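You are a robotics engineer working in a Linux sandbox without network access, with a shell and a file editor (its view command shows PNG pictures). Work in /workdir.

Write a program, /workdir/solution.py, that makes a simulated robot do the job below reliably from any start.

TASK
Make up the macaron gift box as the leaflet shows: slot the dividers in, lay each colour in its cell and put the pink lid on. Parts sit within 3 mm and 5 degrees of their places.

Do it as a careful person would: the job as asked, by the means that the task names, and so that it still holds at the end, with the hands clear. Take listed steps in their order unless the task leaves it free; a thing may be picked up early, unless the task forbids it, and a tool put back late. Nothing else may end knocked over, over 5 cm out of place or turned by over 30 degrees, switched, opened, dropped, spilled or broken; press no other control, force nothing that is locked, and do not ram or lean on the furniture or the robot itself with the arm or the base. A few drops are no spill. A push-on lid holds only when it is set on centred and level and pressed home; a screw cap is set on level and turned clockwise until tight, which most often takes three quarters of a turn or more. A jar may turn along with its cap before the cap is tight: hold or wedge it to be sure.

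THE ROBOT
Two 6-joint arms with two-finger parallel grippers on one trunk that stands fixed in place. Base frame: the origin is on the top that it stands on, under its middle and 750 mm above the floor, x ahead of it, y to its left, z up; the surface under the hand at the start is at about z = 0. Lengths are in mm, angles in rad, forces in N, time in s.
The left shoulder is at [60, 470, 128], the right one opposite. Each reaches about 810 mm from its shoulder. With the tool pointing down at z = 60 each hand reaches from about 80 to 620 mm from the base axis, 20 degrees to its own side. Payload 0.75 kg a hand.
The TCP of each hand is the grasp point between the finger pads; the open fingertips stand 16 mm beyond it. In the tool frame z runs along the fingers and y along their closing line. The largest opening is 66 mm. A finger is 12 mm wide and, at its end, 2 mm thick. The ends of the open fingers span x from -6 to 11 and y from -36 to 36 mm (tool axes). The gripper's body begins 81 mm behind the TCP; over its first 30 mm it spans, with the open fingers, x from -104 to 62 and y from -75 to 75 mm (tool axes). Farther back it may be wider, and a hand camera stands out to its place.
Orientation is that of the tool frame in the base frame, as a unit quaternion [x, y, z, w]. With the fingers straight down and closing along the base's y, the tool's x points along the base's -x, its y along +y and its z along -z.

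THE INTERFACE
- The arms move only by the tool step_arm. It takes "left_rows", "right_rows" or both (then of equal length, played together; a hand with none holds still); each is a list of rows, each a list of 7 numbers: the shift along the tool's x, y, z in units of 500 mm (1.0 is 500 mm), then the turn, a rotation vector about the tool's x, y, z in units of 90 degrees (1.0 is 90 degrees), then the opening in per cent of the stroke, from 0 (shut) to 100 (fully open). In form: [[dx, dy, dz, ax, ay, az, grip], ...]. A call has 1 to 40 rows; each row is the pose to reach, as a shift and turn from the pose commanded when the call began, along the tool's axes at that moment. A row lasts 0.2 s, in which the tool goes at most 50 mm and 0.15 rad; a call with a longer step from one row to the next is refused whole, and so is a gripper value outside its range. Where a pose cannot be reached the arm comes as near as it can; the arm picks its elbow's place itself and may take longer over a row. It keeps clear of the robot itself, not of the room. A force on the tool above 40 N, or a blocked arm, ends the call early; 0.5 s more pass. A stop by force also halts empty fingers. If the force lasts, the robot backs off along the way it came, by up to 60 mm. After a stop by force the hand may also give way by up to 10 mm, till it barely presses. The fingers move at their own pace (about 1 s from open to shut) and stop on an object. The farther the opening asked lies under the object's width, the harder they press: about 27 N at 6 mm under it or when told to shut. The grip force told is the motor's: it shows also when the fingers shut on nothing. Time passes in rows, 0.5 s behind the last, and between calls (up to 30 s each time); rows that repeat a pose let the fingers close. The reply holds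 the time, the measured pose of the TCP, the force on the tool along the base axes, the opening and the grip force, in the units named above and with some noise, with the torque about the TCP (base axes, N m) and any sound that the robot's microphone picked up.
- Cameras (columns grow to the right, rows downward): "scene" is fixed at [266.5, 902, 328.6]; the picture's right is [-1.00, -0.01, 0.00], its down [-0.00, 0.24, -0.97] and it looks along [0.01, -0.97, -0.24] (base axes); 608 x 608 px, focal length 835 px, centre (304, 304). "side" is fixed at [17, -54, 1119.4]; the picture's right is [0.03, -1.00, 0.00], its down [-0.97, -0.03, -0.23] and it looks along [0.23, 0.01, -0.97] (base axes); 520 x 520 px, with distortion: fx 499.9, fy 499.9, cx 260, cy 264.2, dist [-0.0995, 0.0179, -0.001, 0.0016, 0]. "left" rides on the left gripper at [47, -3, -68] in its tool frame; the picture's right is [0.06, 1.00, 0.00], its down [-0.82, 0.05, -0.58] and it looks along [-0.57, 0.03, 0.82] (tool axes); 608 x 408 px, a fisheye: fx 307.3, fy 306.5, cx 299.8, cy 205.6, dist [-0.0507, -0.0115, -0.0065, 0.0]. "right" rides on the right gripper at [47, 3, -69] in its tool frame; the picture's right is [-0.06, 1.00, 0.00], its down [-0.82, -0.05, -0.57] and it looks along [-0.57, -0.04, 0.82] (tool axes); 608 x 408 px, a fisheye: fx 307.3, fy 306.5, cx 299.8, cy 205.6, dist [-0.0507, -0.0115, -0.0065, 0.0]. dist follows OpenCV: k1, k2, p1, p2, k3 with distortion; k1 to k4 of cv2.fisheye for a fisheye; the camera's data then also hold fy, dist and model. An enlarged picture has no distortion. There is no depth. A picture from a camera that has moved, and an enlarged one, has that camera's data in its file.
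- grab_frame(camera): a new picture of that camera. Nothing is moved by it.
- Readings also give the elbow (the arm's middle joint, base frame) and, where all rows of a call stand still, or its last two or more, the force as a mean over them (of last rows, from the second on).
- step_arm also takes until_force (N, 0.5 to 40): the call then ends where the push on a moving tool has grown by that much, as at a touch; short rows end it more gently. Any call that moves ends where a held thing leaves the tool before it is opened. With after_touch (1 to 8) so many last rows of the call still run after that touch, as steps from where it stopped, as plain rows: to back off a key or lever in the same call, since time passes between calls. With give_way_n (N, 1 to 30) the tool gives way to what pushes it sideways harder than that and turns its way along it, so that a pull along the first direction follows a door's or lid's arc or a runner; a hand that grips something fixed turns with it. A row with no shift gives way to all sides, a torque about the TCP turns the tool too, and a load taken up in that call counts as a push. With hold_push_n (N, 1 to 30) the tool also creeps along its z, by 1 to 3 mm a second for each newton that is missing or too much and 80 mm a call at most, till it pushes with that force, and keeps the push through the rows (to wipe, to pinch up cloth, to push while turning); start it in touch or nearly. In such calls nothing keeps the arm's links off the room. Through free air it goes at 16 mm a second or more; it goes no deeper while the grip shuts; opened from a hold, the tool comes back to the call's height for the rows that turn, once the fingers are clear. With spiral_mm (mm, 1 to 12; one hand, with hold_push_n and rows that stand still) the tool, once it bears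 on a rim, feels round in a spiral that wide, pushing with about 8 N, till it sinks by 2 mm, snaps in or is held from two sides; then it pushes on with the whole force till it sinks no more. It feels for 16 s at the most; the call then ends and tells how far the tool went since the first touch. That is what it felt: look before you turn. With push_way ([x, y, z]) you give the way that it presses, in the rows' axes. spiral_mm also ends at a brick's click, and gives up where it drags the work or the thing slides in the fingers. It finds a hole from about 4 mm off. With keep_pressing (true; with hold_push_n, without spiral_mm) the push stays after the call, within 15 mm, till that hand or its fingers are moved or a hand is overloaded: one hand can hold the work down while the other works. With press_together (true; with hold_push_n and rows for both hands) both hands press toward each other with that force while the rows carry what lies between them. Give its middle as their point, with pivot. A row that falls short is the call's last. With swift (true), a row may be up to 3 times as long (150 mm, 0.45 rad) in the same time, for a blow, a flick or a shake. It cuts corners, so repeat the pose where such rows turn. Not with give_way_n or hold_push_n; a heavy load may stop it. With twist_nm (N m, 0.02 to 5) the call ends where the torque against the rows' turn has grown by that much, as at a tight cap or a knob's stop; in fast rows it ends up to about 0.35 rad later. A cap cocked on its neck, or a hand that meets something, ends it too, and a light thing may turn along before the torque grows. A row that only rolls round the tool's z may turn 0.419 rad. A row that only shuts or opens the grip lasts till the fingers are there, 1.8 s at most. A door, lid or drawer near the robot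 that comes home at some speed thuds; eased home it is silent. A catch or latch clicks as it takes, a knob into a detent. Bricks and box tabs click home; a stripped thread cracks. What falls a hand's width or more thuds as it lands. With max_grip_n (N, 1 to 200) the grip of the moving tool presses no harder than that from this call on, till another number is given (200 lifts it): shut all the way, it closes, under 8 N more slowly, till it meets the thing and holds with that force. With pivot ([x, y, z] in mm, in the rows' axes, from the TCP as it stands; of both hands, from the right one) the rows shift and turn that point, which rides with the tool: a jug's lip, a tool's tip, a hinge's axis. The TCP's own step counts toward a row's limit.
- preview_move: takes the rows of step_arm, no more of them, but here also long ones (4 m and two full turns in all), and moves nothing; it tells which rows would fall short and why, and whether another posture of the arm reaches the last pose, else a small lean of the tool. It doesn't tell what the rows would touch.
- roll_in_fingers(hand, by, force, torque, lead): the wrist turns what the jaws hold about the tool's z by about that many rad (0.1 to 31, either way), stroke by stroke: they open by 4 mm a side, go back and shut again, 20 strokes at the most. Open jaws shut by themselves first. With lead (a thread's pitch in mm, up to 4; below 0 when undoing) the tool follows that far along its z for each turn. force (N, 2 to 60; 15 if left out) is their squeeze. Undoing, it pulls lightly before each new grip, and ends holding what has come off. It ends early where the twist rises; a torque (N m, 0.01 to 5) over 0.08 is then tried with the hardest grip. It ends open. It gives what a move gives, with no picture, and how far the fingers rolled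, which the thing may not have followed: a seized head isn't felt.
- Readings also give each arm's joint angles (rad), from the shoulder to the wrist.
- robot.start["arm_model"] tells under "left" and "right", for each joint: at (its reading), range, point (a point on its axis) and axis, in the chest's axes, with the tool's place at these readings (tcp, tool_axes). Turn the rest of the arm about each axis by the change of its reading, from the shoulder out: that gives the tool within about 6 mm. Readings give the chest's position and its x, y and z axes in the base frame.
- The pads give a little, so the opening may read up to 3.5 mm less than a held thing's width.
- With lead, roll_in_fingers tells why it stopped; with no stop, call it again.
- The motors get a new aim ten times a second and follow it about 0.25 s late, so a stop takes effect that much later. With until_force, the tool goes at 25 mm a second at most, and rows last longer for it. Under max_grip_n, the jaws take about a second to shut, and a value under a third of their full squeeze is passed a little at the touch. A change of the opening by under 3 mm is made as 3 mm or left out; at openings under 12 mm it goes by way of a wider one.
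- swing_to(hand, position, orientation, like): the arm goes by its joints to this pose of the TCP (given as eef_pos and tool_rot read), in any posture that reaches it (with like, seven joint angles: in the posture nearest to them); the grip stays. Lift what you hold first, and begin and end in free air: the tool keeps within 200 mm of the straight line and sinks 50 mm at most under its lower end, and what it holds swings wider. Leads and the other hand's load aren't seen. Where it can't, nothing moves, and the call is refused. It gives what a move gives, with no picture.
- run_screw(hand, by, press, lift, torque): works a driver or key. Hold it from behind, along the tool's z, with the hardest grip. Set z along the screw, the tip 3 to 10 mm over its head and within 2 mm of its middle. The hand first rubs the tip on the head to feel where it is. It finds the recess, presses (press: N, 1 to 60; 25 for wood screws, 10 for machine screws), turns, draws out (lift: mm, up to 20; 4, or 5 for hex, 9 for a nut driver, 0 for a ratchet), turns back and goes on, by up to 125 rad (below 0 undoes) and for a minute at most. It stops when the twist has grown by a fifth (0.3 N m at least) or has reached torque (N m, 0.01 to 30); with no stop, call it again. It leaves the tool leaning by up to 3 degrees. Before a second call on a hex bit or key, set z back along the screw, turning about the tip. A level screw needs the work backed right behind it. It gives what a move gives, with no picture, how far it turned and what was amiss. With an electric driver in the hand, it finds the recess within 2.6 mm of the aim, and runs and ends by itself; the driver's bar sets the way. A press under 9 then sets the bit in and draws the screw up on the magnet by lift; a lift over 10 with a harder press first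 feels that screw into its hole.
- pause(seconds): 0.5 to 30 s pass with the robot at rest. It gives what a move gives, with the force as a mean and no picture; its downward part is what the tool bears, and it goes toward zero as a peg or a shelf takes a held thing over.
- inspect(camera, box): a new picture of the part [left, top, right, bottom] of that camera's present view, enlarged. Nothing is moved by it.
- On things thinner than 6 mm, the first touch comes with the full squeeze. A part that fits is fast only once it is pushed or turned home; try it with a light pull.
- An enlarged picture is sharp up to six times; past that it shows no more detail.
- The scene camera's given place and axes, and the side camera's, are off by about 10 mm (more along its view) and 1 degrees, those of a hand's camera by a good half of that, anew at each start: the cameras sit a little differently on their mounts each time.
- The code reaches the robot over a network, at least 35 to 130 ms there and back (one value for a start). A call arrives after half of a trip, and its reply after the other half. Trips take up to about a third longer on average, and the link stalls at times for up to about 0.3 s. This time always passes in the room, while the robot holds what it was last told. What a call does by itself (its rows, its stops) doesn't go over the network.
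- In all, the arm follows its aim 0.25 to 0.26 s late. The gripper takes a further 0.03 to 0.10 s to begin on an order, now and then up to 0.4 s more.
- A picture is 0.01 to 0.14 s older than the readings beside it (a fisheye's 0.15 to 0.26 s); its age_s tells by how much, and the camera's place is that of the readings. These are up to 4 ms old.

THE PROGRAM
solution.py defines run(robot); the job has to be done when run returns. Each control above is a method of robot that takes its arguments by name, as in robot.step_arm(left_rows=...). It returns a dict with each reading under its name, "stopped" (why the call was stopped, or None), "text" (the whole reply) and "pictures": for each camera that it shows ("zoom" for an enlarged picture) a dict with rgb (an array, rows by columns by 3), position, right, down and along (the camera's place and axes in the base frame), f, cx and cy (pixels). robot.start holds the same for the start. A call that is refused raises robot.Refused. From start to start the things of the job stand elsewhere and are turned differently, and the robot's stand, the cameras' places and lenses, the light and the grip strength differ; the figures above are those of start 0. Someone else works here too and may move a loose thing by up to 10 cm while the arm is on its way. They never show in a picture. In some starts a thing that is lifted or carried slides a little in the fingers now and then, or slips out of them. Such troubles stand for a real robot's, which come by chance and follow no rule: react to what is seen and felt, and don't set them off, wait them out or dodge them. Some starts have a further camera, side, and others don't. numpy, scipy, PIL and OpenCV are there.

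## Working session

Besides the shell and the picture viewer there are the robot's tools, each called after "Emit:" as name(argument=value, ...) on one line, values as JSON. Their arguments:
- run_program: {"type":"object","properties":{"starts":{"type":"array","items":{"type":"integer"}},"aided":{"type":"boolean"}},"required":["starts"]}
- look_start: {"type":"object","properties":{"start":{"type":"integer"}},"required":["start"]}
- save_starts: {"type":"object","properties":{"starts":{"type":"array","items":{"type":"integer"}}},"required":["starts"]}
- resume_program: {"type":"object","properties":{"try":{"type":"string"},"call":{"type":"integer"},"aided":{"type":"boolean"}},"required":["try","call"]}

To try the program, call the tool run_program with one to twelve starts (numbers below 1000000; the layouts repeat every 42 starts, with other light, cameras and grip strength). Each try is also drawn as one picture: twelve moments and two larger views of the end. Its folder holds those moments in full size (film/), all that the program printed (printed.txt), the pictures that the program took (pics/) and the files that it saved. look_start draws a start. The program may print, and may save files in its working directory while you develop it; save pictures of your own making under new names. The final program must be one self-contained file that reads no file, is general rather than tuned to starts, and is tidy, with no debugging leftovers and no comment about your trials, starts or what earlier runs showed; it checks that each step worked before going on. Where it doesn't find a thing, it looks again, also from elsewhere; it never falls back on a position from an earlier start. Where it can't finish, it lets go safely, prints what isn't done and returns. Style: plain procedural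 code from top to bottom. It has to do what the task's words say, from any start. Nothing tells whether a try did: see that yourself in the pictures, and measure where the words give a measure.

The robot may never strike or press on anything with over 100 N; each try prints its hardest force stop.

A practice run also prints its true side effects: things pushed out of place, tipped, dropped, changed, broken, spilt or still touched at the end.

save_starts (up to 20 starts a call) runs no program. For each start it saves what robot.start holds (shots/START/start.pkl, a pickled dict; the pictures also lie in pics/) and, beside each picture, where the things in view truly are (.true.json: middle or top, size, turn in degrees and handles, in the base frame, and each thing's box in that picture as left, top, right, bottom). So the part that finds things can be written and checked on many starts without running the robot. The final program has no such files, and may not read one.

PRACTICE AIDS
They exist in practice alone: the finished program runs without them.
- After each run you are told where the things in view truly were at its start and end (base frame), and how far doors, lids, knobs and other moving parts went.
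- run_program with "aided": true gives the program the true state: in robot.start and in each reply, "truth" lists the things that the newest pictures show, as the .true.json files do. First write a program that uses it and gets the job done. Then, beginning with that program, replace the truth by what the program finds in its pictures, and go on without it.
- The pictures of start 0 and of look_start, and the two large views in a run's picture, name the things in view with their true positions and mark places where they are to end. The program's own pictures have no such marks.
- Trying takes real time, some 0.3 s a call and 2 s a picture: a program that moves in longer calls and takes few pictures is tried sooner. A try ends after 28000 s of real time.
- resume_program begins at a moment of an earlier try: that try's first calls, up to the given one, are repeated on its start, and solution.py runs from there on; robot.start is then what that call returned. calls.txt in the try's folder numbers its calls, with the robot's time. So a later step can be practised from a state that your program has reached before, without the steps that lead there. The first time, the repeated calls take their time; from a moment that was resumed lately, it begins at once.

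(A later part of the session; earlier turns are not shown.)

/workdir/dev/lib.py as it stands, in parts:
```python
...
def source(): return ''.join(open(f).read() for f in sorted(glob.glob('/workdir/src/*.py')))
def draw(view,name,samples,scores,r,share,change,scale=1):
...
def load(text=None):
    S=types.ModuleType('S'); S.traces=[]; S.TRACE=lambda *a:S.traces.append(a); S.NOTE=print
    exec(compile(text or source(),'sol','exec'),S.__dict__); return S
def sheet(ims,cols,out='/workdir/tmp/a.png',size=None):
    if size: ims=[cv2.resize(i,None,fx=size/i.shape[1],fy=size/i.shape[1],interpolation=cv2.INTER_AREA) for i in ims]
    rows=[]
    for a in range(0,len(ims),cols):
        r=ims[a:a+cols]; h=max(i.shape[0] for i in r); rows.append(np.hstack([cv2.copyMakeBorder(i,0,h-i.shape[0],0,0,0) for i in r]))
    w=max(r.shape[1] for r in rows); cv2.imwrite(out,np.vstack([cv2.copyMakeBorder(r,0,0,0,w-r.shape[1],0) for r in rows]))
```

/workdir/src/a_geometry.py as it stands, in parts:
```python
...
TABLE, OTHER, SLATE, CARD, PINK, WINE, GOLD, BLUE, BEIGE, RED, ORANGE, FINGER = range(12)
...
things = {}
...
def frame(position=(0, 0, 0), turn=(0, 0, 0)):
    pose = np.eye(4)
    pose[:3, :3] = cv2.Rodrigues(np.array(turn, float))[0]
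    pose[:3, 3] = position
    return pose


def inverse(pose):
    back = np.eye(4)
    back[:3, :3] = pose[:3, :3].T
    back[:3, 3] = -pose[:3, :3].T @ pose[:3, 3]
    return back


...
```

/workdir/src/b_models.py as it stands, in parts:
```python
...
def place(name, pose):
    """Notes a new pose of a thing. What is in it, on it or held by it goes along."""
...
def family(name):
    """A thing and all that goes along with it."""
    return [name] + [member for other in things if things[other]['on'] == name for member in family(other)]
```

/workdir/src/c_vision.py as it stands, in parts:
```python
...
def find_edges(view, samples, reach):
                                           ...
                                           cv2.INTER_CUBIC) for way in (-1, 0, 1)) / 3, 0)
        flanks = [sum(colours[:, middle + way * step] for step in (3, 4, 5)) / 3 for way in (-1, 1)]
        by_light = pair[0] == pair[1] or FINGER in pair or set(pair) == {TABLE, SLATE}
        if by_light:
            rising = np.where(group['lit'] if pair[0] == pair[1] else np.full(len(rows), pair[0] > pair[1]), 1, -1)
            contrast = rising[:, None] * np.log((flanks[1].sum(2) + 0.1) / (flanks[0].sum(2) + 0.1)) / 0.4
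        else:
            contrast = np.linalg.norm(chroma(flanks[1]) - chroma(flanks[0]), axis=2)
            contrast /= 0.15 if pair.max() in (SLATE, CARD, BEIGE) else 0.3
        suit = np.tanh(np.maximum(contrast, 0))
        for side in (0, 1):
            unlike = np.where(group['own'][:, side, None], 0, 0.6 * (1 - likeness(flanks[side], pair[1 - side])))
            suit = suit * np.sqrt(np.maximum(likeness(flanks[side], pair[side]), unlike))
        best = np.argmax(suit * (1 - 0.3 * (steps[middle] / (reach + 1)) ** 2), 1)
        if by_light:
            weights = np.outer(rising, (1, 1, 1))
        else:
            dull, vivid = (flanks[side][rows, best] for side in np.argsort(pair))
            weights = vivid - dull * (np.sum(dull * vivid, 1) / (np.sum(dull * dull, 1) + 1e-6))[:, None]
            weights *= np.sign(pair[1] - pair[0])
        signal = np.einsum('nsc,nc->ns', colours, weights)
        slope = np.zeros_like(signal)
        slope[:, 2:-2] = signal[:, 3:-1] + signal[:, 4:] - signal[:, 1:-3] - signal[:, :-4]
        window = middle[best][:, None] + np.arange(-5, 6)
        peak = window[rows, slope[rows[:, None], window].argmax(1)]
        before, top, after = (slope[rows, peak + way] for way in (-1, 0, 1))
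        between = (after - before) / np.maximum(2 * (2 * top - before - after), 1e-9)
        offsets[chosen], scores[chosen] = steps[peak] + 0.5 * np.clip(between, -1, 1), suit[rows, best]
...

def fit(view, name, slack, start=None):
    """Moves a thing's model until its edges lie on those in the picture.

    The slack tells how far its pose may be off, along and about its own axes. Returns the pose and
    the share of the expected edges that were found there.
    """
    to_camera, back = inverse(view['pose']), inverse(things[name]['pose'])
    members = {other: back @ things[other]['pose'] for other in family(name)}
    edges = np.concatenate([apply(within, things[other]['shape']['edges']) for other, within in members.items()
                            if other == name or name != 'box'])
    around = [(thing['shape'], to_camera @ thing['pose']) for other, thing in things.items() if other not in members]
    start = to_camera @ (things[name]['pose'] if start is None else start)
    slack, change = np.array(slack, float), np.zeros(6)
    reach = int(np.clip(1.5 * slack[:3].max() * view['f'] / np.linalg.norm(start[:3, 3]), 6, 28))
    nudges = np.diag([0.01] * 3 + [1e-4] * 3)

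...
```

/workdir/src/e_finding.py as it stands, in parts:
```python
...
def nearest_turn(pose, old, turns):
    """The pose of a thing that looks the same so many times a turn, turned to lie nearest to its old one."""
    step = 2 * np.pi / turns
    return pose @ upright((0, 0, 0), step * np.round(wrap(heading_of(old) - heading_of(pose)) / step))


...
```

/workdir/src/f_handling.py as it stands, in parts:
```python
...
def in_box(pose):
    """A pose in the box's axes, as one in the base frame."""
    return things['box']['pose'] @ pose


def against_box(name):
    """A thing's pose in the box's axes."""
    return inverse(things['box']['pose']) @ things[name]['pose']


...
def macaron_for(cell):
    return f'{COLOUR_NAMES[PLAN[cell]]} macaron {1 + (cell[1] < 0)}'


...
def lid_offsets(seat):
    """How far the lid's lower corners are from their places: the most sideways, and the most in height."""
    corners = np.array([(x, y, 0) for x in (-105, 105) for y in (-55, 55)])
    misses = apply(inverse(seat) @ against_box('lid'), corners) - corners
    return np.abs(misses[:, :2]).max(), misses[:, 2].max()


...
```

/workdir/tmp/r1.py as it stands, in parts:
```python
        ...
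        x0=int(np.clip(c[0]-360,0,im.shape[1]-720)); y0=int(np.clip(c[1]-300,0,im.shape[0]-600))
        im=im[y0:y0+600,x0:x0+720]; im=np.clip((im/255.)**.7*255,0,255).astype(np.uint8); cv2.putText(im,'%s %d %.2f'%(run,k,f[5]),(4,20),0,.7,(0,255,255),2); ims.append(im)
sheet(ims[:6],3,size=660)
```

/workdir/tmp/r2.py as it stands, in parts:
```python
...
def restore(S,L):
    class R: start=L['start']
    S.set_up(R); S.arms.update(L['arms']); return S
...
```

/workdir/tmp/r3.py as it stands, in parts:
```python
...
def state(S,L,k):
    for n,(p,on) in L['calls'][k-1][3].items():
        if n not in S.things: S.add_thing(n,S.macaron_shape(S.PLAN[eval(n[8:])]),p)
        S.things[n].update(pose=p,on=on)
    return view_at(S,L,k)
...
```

View /workdir/tmp/a.png

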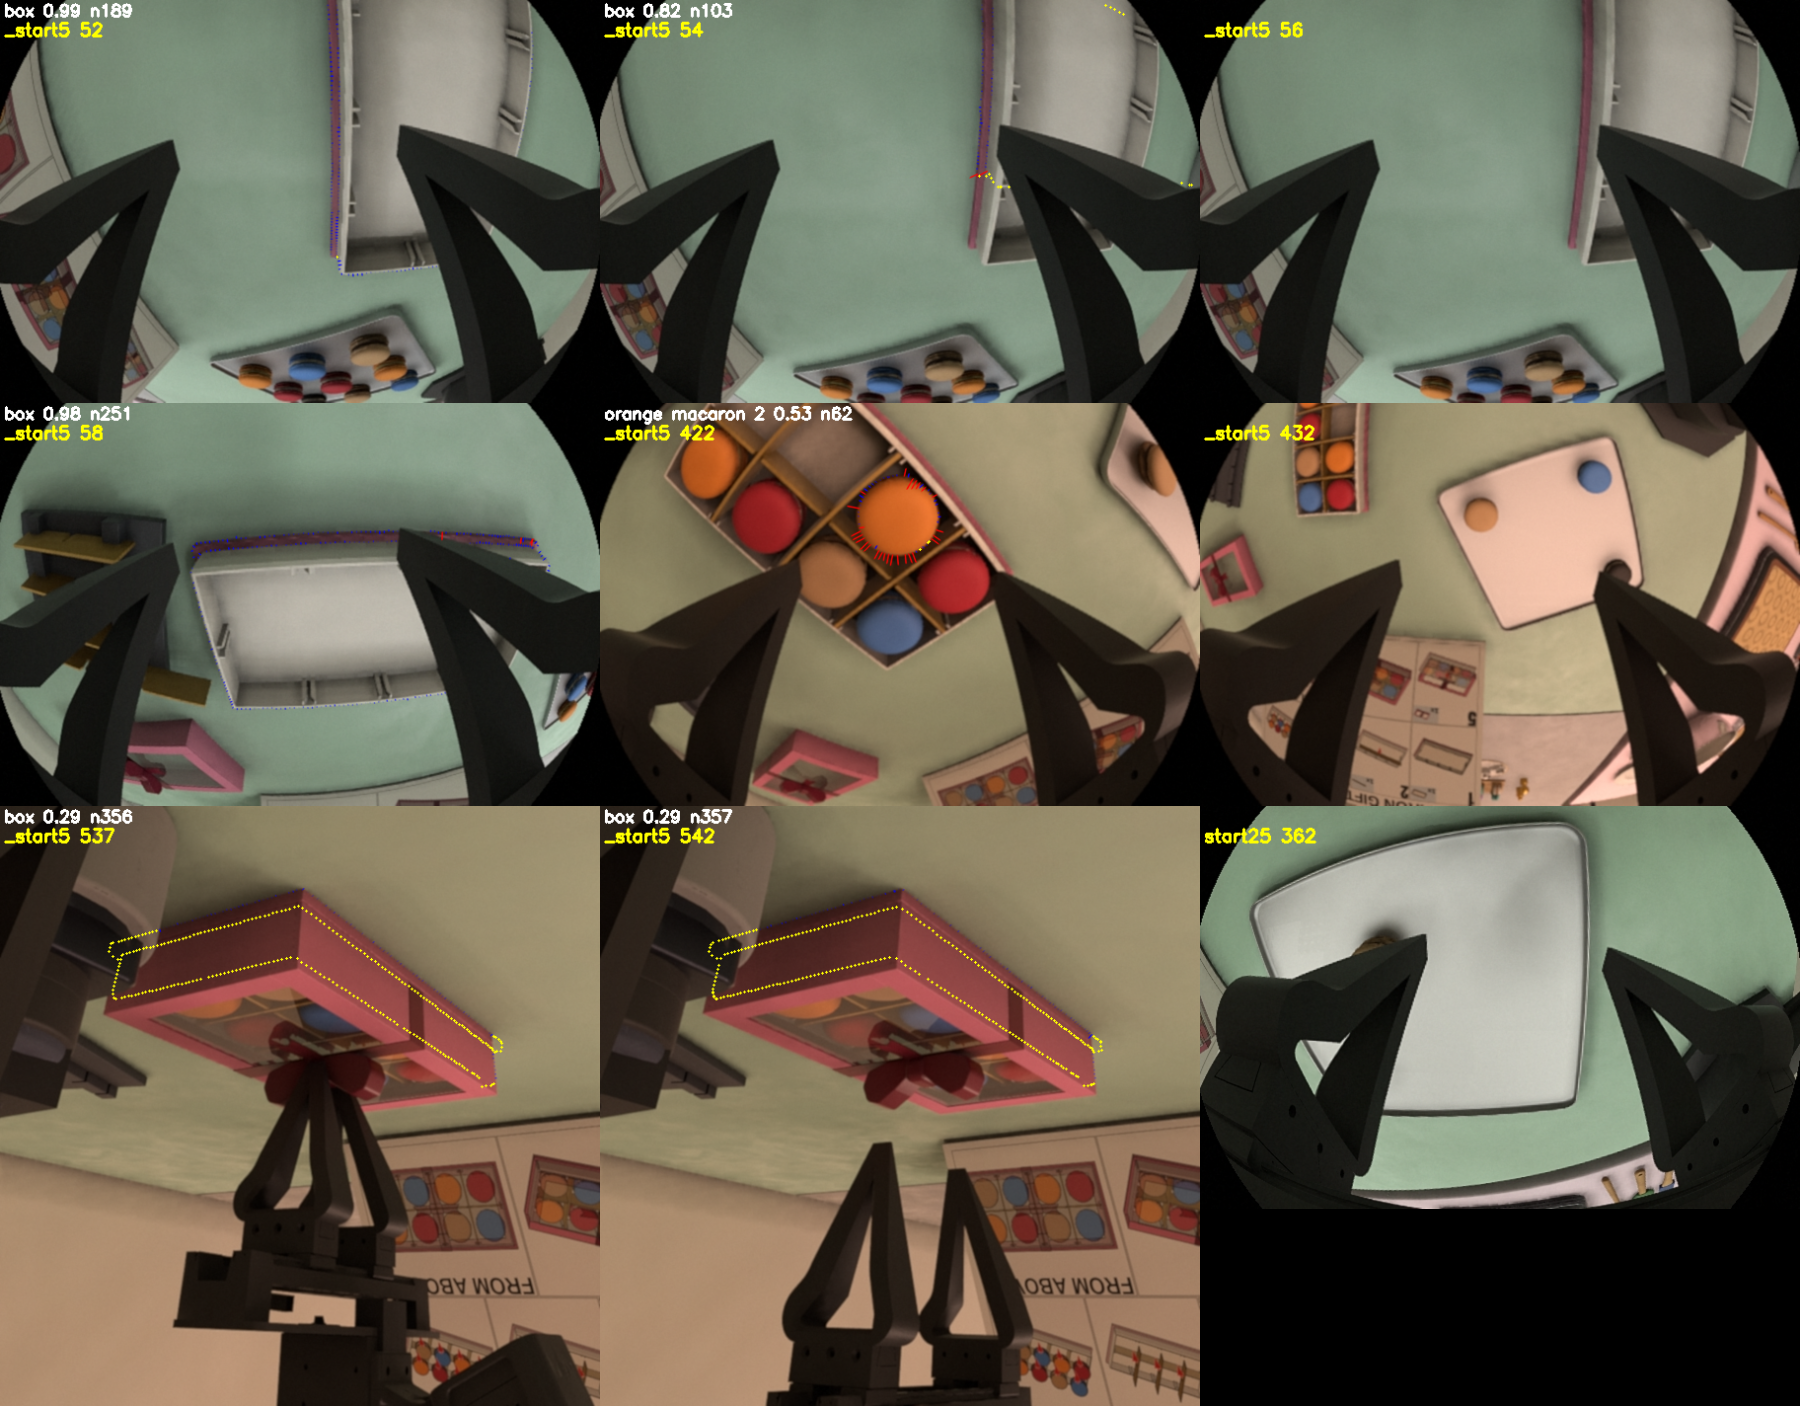

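```bash
cd /workdir && python3 - <<'E'
import sys; sys.path.insert(0,'tmp'); from ed import *
sub('c_vision.py','def fit(view, name, slack, start=None):','def fit(view, name, slack, start=None, along=()):')
sub('c_vision.py','''    The slack tells how far its pose may be off, along and about its own axes. Returns the pose and
    the share of the expected edges that were found there.''','''    The slack tells how far its pose may be off, along and about its own axes. Other things that hide
    parts of it can go along. Returns the pose and the share of the expected edges that were found there.''')
sub('c_vision.py',"for other in family(name)}","for other in family(name) + list(along)}")
E
cat > tmp/q3.py <<'E'
import sys; sys.path.insert(0,'/workdir/tmp'); from r3 import *
for run in ('017_start2','017_start3','017_start6','018_start4','018_start5','018_start7','018_start25','018_start27'):
    L=log(run); S=restore(load(),L); S.NOTE=lambda *a:None
    ks=[f[0] for f in L['fits'] if f[1]=='box' and L['calls'][f[0]-1][0]=='inspect' and L['calls'][f[0]-1][3]['lid'][0][2,3]>3 and np.linalg.norm((L['calls'][f[0]-1][3]['lid'][0]-L['calls'][f[0]-1][3]['box'][0])[:2,3])<30]
    print(run)
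    shift=None
    for k in ks[:7]:
        out=''
        for mode in ('along','shift'):
            v=state(S,L,k)
            slack=(12,12,12,.03,.03,.04)
            if mode=='shift' and shift is not None:
                v['pose']=shift@v['pose']; S.place('left',shift@S.things['left']['pose']); slack=(5,5,.5,.003,.003,.03)
            b,s=S.fit(v,'box',slack,along=['lid'])
            ch=S.things['box']['pose']@S.inverse(b)
            if mode=='shift': shift=ch if shift is None else ch@shift
            S.place('left',ch@S.things['left']['pose']); v['pose']=ch@v['pose']
            p,s2=S.fit(v,'lid',S.LID_SLACK); S.place('lid',p)
            seat=S.nearest_turn(S.frame((0,0,5.5)),S.against_box('lid'),2)
            out+='   %s %.2f %.2f %s'%(mode,s,s2,np.array(S.lid_offsets(seat)))
        print('  ',k,out)
E
python3 tmp/q3.py
```

```text
017_start2
   389    along 0.97 0.77 [ 1.58 45.21]   shift 0.97 0.77 [ 1.58 45.21]
   391    along 0.97 0.83 [ 0.42 29.54]   shift 0.97 0.83 [ 0.47 29.49]
   393    along 1.00 0.82 [ 0.69 12.69]   shift 1.00 0.82 [ 0.84 12.77]
   395    along 0.90 0.73 [1.44 1.04]   shift 0.91 0.73 [1.53 1.18]
   397    along 0.96 0.76 [1.63 0.94]   shift 0.95 0.76 [1.62 1.04]
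   399    along 0.92 0.74 [1.3  1.12]   shift 0.92 0.74 [1.38 1.19]
   404    along 0.87 0.75 [1.26 0.84]   shift 0.88 0.75 [1.36 1.02]
017_start3
   394    along 0.99 0.68 [ 2.25 45.15]   shift 0.99 0.68 [ 2.25 45.15]
   396    along 0.97 0.75 [ 0.66 29.81]   shift 0.96 0.74 [ 0.62 29.8 ]
   398    along 0.99 0.77 [ 0.42 12.61]   shift 0.98 0.77 [ 0.35 12.66]
   400    along 1.00 0.64 [0.91 0.88]   shift 1.00 0.64 [0.89 0.85]
   402    along 0.98 0.67 [1.05 0.87]   shift 0.98 0.66 [0.97 0.82]
   404    along 0.99 0.68 [0.77 0.78]   shift 0.99 0.68 [0.88 0.91]
   409    along 0.82 0.67 [0.6  0.61]   shift 0.82 0.66 [0.84 0.95]
017_start6
   416    along 0.97 0.73 [ 3.21 40.52]   shift 0.97 0.73 [ 3.21 40.52]
   421    along 0.96 0.76 [ 1.26 29.12]   shift 0.96 0.76 [ 1.17 29.07]
   423    along 1.00 0.80 [ 0.53 12.98]   shift 1.00 0.80 [ 0.56 12.95]
   425    along 1.00 0.69 [1.96 1.1 ]   shift 0.99 0.69 [1.95 1.08]
   427    along 0.96 0.70 [1.71 0.88]   shift 0.96 0.71 [1.72 0.91]
   429    along 0.99 0.69 [1.05 1.48]   shift 1.00 0.69 [1.11 1.51]
   434    along 1.00 0.71 [1.03 1.03]   shift 0.99 0.71 [1.25 1.18]
018_start4
   397    along 0.97 0.74 [ 1.8  43.61]   shift 0.97 0.74 [ 1.8  43.61]
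   404    along 0.87 0.81 [ 0.81 29.31]   shift 0.88 0.81 [ 0.85 29.31]
   406    along 0.99 0.89 [ 0.89 12.9 ]   shift 0.98 0.89 [ 0.96 12.95]
   408    along 0.99 0.76 [1.28 0.61]   shift 1.00 0.76 [1.5  0.72]
   410    along 0.99 0.74 [1.33 0.68]   shift 0.99 0.74 [1.29 0.63]
   412    along 0.92 0.76 [1.2  0.63]   shift 0.92 0.77 [1.3  0.71]
   417    along 0.85 0.74 [0.87 0.57]   shift 0.86 0.74 [1.09 0.79]
018_start5
   527    along 0.85 0.74 [ 3.34 42.  ]   shift 0.85 0.74 [ 3.34 42.  ]
   529    along 0.85 0.77 [ 1.54 31.16]   shift 0.85 0.77 [ 1.41 31.09]
   531    along 0.87 0.80 [ 0.97 12.64]   shift 0.87 0.80 [ 0.23 12.06]
   533    along 0.87 0.86 [ 6.2  -1.28]   shift 0.88 0.70 [0.6  0.84]
   535    along 0.88 0.84 [ 6.08 -1.17]   shift 0.88 0.69 [0.4  0.79]
   537    along 0.87 0.84 [ 6.5  -1.25]   shift 0.88 0.69 [0.32 1.32]
   542    along 0.86 0.90 [ 6.4  -1.32]   shift 0.85 0.73 [0.93 0.81]
018_start7
   403    along 0.97 0.67 [ 2.73 47.24]   shift 0.97 0.67 [ 2.73 47.24]
   410    along 0.91 0.74 [ 0.4  29.52]   shift 0.91 0.75 [ 0.39 29.55]
   412    along 1.00 0.79 [ 0.76 13.34]   shift 1.00 0.80 [ 0.69 13.37]
   414    along 0.92 0.62 [1.18 0.4 ]   shift 0.92 0.62 [1.15 0.39]
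   416    along 1.00 0.64 [1.34 0.54]   shift 1.00 0.64 [1.23 0.45]
   418    along 0.70 0.63 [1.43 0.69]   shift 0.70 0.63 [1.34 0.62]
   423    along 0.91 0.62 [1.1  0.45]   shift 0.90 0.62 [1.13 0.47]
018_start25
   416    along 0.94 0.79 [ 0.88 47.66]   shift 0.94 0.79 [ 0.88 47.66]
   418    along 0.94 0.77 [ 0.37 29.31]   shift 0.93 0.76 [ 0.37 29.31]
   420    along 1.00 0.83 [ 0.94 13.48]   shift 1.00 0.83 [ 1.01 13.52]
   422    along 1.00 0.71 [1.66 1.18]   shift 1.00 0.71 [1.57 1.15]
   424    along 0.89 0.67 [1.52 0.7 ]   shift 0.89 0.67 [1.54 0.7 ]
   426    along 1.00 0.70 [0.42 0.59]   shift 1.00 0.70 [0.75 0.82]
   431    along 1.00 0.71 [0.59 0.81]   shift 1.00 0.71 [0.55 0.73]
018_start27
   488    along 0.94 0.75 [ 1.34 38.36]   shift 0.94 0.75 [ 1.34 38.36]
   491    along 0.93 0.82 [ 0.41 30.5 ]   shift 0.93 0.82 [ 0.44 30.53]
   493    along 1.00 0.85 [ 0.58 13.66]   shift 1.00 0.85 [ 0.49 13.63]
   495    along 0.98 0.75 [0.62 0.75]   shift 0.97 0.75 [0.53 0.7 ]
   497    along 0.93 0.75 [0.63 0.72]   shift 0.94 0.75 [0.77 0.79]
   499    along 0.99 0.74 [0.46 0.88]   shift 0.99 0.74 [0.4  0.84]
   504    along 1.00 0.71 [0.24 0.63]   shift 1.00 0.71 [0.32 0.68]
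```

```bash
cd /workdir && cat > tmp/q4.py <<'E'
import sys; sys.path.insert(0,'/workdir/tmp'); from r3 import *
import collections
R=collections.defaultdict(list); low=[]
for run in ('017_start2','017_start3','017_start6','018_start4','018_start5','018_start7','018_start25','018_start27'):
    L=log(run)
    for f in L['fits']:
        if 'macaron' in f[1] and f[0]>100:
            st=L['calls'][f[0]-1][3]; p=np.linalg.inv(st['box'][0])@st[f[1]][0]
            if abs(p[0,3])<100 and abs(p[1,3])<50 and p[2,3]<12:
                R[(f[1].split()[0],st[f[1]][1]=='left')].append(f[5]); low.append((f[5],run,f[0],f))
for k in sorted(R): print(k,len(R[k]),np.sort(R[k])[:8],np.median(R[k]))
low.sort(key=lambda t:t[0]); ims=[]
for s,run,k,f in low[:12]:
    L=log(run); im=draw(pic(L,k),*f[1:],scale=3); c=f[2]['pixels'].mean(0)*3; x,y=int(c[0]),max(220,int(c[1]))
    im=im[y-220:y+220,x-220:x+220].copy(); cv2.putText(im,'%s %d %.2f'%(run[4:],k,s),(4,18),0,.6,(255,255,255),2); ims.append(im)
sheet(ims,4)
E
python3 tmp/q4.py
```

```text
('beige', False) 19 [0.59 0.6  0.62 0.7  0.7  0.73 0.77 0.77] 0.7746478873239436
('beige', True) 16 [0.56 0.65 0.71 0.72 0.74 0.84 0.87 0.94] 0.9401785714285714
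('blue', False) 25 [0.66 0.76 0.78 0.79 0.8  0.83 0.84 0.85] 0.8888888888888888
('blue', True) 19 [0.58 0.59 0.6  0.6  0.6  0.63 0.66 0.73] 0.8469387755102041
('orange', False) 18 [0.51 0.53 0.58 0.62 0.66 0.68 0.69 0.71] 0.7218325791855204
('orange', True) 17 [0.69 0.71 0.74 0.74 0.77 0.78 0.85 0.87] 0.9009009009009009
('red', False) 16 [0.78 0.8  0.81 0.84 0.85 0.86 0.86 0.86] 0.8604567307692308
('red', True) 20 [0.51 0.53 0.54 0.58 0.58 0.6  0.61 0.62] 0.7111467889908257
```

View /workdir/tmp/a.png

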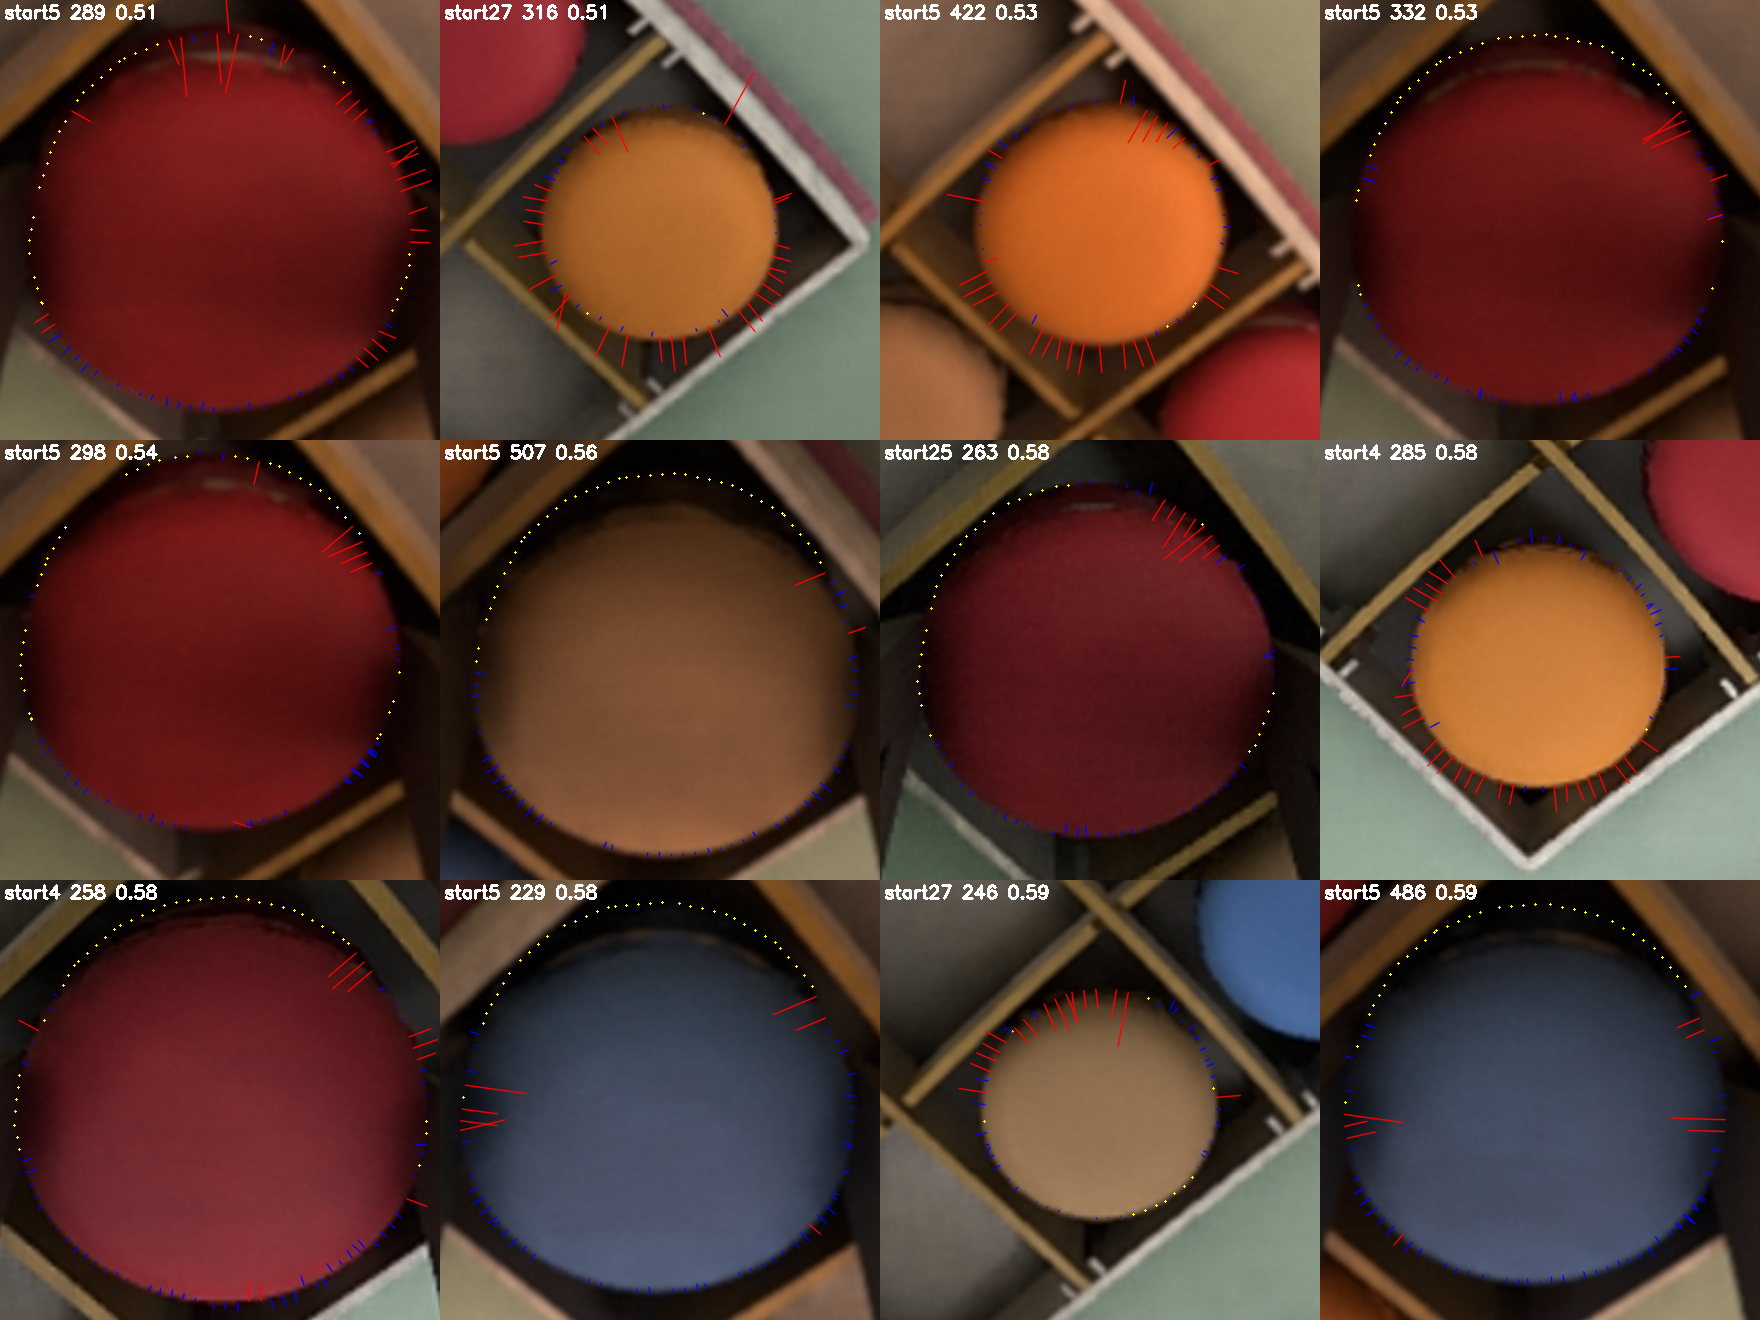

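```bash
cd /workdir && cat > tmp/q5.py <<'E'
import sys; sys.path.insert(0,'/workdir/tmp'); from r3 import *
import collections
src=source()
a="""            weights = vivid - dull * (np.sum(dull * vivid, 1) / (np.sum(dull * dull, 1) + 1e-6))[:, None]
"""
b="""            in_shade = (pair.max() >= BLUE) & (dull.sum(1) < 0.6 * vivid.sum(1))
            weights = vivid - dull * np.where(in_shade, 1, np.sum(dull * vivid, 1) / (np.sum(dull * dull, 1) + 1e-6))[:, None]
"""
c="""            contrast /= 0.15 if pair.max() in (SLATE, CARD, BEIGE) else 0.3
"""
d=c+"""            if pair.max() >= BLUE:
                contrast += np.maximum(0, np.sign(pair[1] - pair[0]) * np.log((flanks[1].sum(2) + 0.1) / (flanks[0].sum(2) + 0.1))) / 0.8
"""
V={'old':src,'w':src.replace(a,b),'wc':src.replace(a,b).replace(c,d)}
R=collections.defaultdict(list)
for run in ('017_start2','017_start6','018_start4','018_start5','018_start25','018_start27'):
    L=log(run); SS={n:restore(load(t),L) for n,t in V.items()}
    for f in L['fits']:
        if 'macaron' in f[1] and f[0]>100:
            k=f[0]; st=L['calls'][k-1][3]; p=np.linalg.inv(st['box'][0])@st[f[1]][0]
            inb=abs(p[0,3])<100 and abs(p[1,3])<50
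            if not inb: continue
            held=st[f[1]][1]=='left'
            if held and p[2,3]>12: kind='high'
            else: kind='held' if held else 'lies'
            for n,S in SS.items():
                v=state(S,L,k); b_,s=S.fit(v,'box',(4,4,2,.005,.005,.02)); S.place('box',b_)
                if kind=='lies':
                    cell=[c for c in S.PLAN if S.macaron_for(c)==f[1]][0]; S.place(f[1],S.in_box(S.frame(cell+(4,))))
                q,s=S.fit(v,f[1],{'lies':(3,3,.3),'held':(2,.5,2),'high':(5,.5,5)}[kind]+S.LEVEL)
                R[(kind,n)].append((s,*(S.inverse(S.things[f[1]]['pose'])@q)[:3,3]))
for kind in ('high','held','lies'):
    for n in V:
        A=np.array(R[(kind,n)]); D=A[:,1:]-np.array(R[(kind,'old')])[:,1:]
        print(kind,n,len(A),'share',np.sort(A[:,0])[:4],np.median(A[:,0]).round(2),'mean',A[:,1:].mean(0),'sd',A[:,1:].std(0),'vs old',D.mean(0),np.abs(D).max(0))
E
python3 tmp/q5.py
```

```text
high old 51 share [0.7  0.77 0.81 0.82] 0.94 mean [ 0.27 -0.06 -0.43] sd [0.85 0.12 0.91] vs old [0. 0. 0.] [0. 0. 0.]
high w 51 share [0.7  0.81 0.81 0.83] 0.95 mean [ 0.25 -0.06 -0.4 ] sd [0.84 0.13 0.9 ] vs old [-0.01 -0.    0.03] [0.23 0.12 0.36]
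high wc 51 share [0.72 0.81 0.83 0.83] 0.96 mean [ 0.25 -0.06 -0.4 ] sd [0.84 0.12 0.91] vs old [-0.02 -0.    0.03] [0.28 0.13 0.43]
held old 55 share [0.51 0.53 0.54 0.56] 0.74 mean [ 0.1  -0.01  0.07] sd [0.27 0.07 0.32] vs old [0. 0. 0.] [0. 0. 0.]
held w 55 share [0.49 0.51 0.56 0.57] 0.76 mean [0.11 0.   0.05] sd [0.28 0.08 0.33] vs old [ 0.01  0.01 -0.02] [1.94 0.36 2.07]
held wc 55 share [0.51 0.55 0.56 0.59] 0.78 mean [ 0.18  0.   -0.02] sd [0.37 0.09 0.39] vs old [ 0.08  0.01 -0.09] [1.69 0.33 1.89]
lies old 62 share [0.5  0.51 0.55 0.58] 0.84 mean [0.12 0.03 0.23] sd [0.88 0.64 0.17] vs old [0. 0. 0.] [0. 0. 0.]
lies w 62 share [0.58 0.62 0.63 0.66] 0.86 mean [0.15 0.05 0.22] sd [0.9  0.62 0.14] vs old [ 0.03  0.02 -0.  ] [0.75 0.4  0.35]
lies wc 62 share [0.59 0.63 0.65 0.66] 0.87 mean [0.15 0.05 0.21] sd [0.9  0.62 0.13] vs old [ 0.03  0.02 -0.01] [0.76 0.39 0.34]
```

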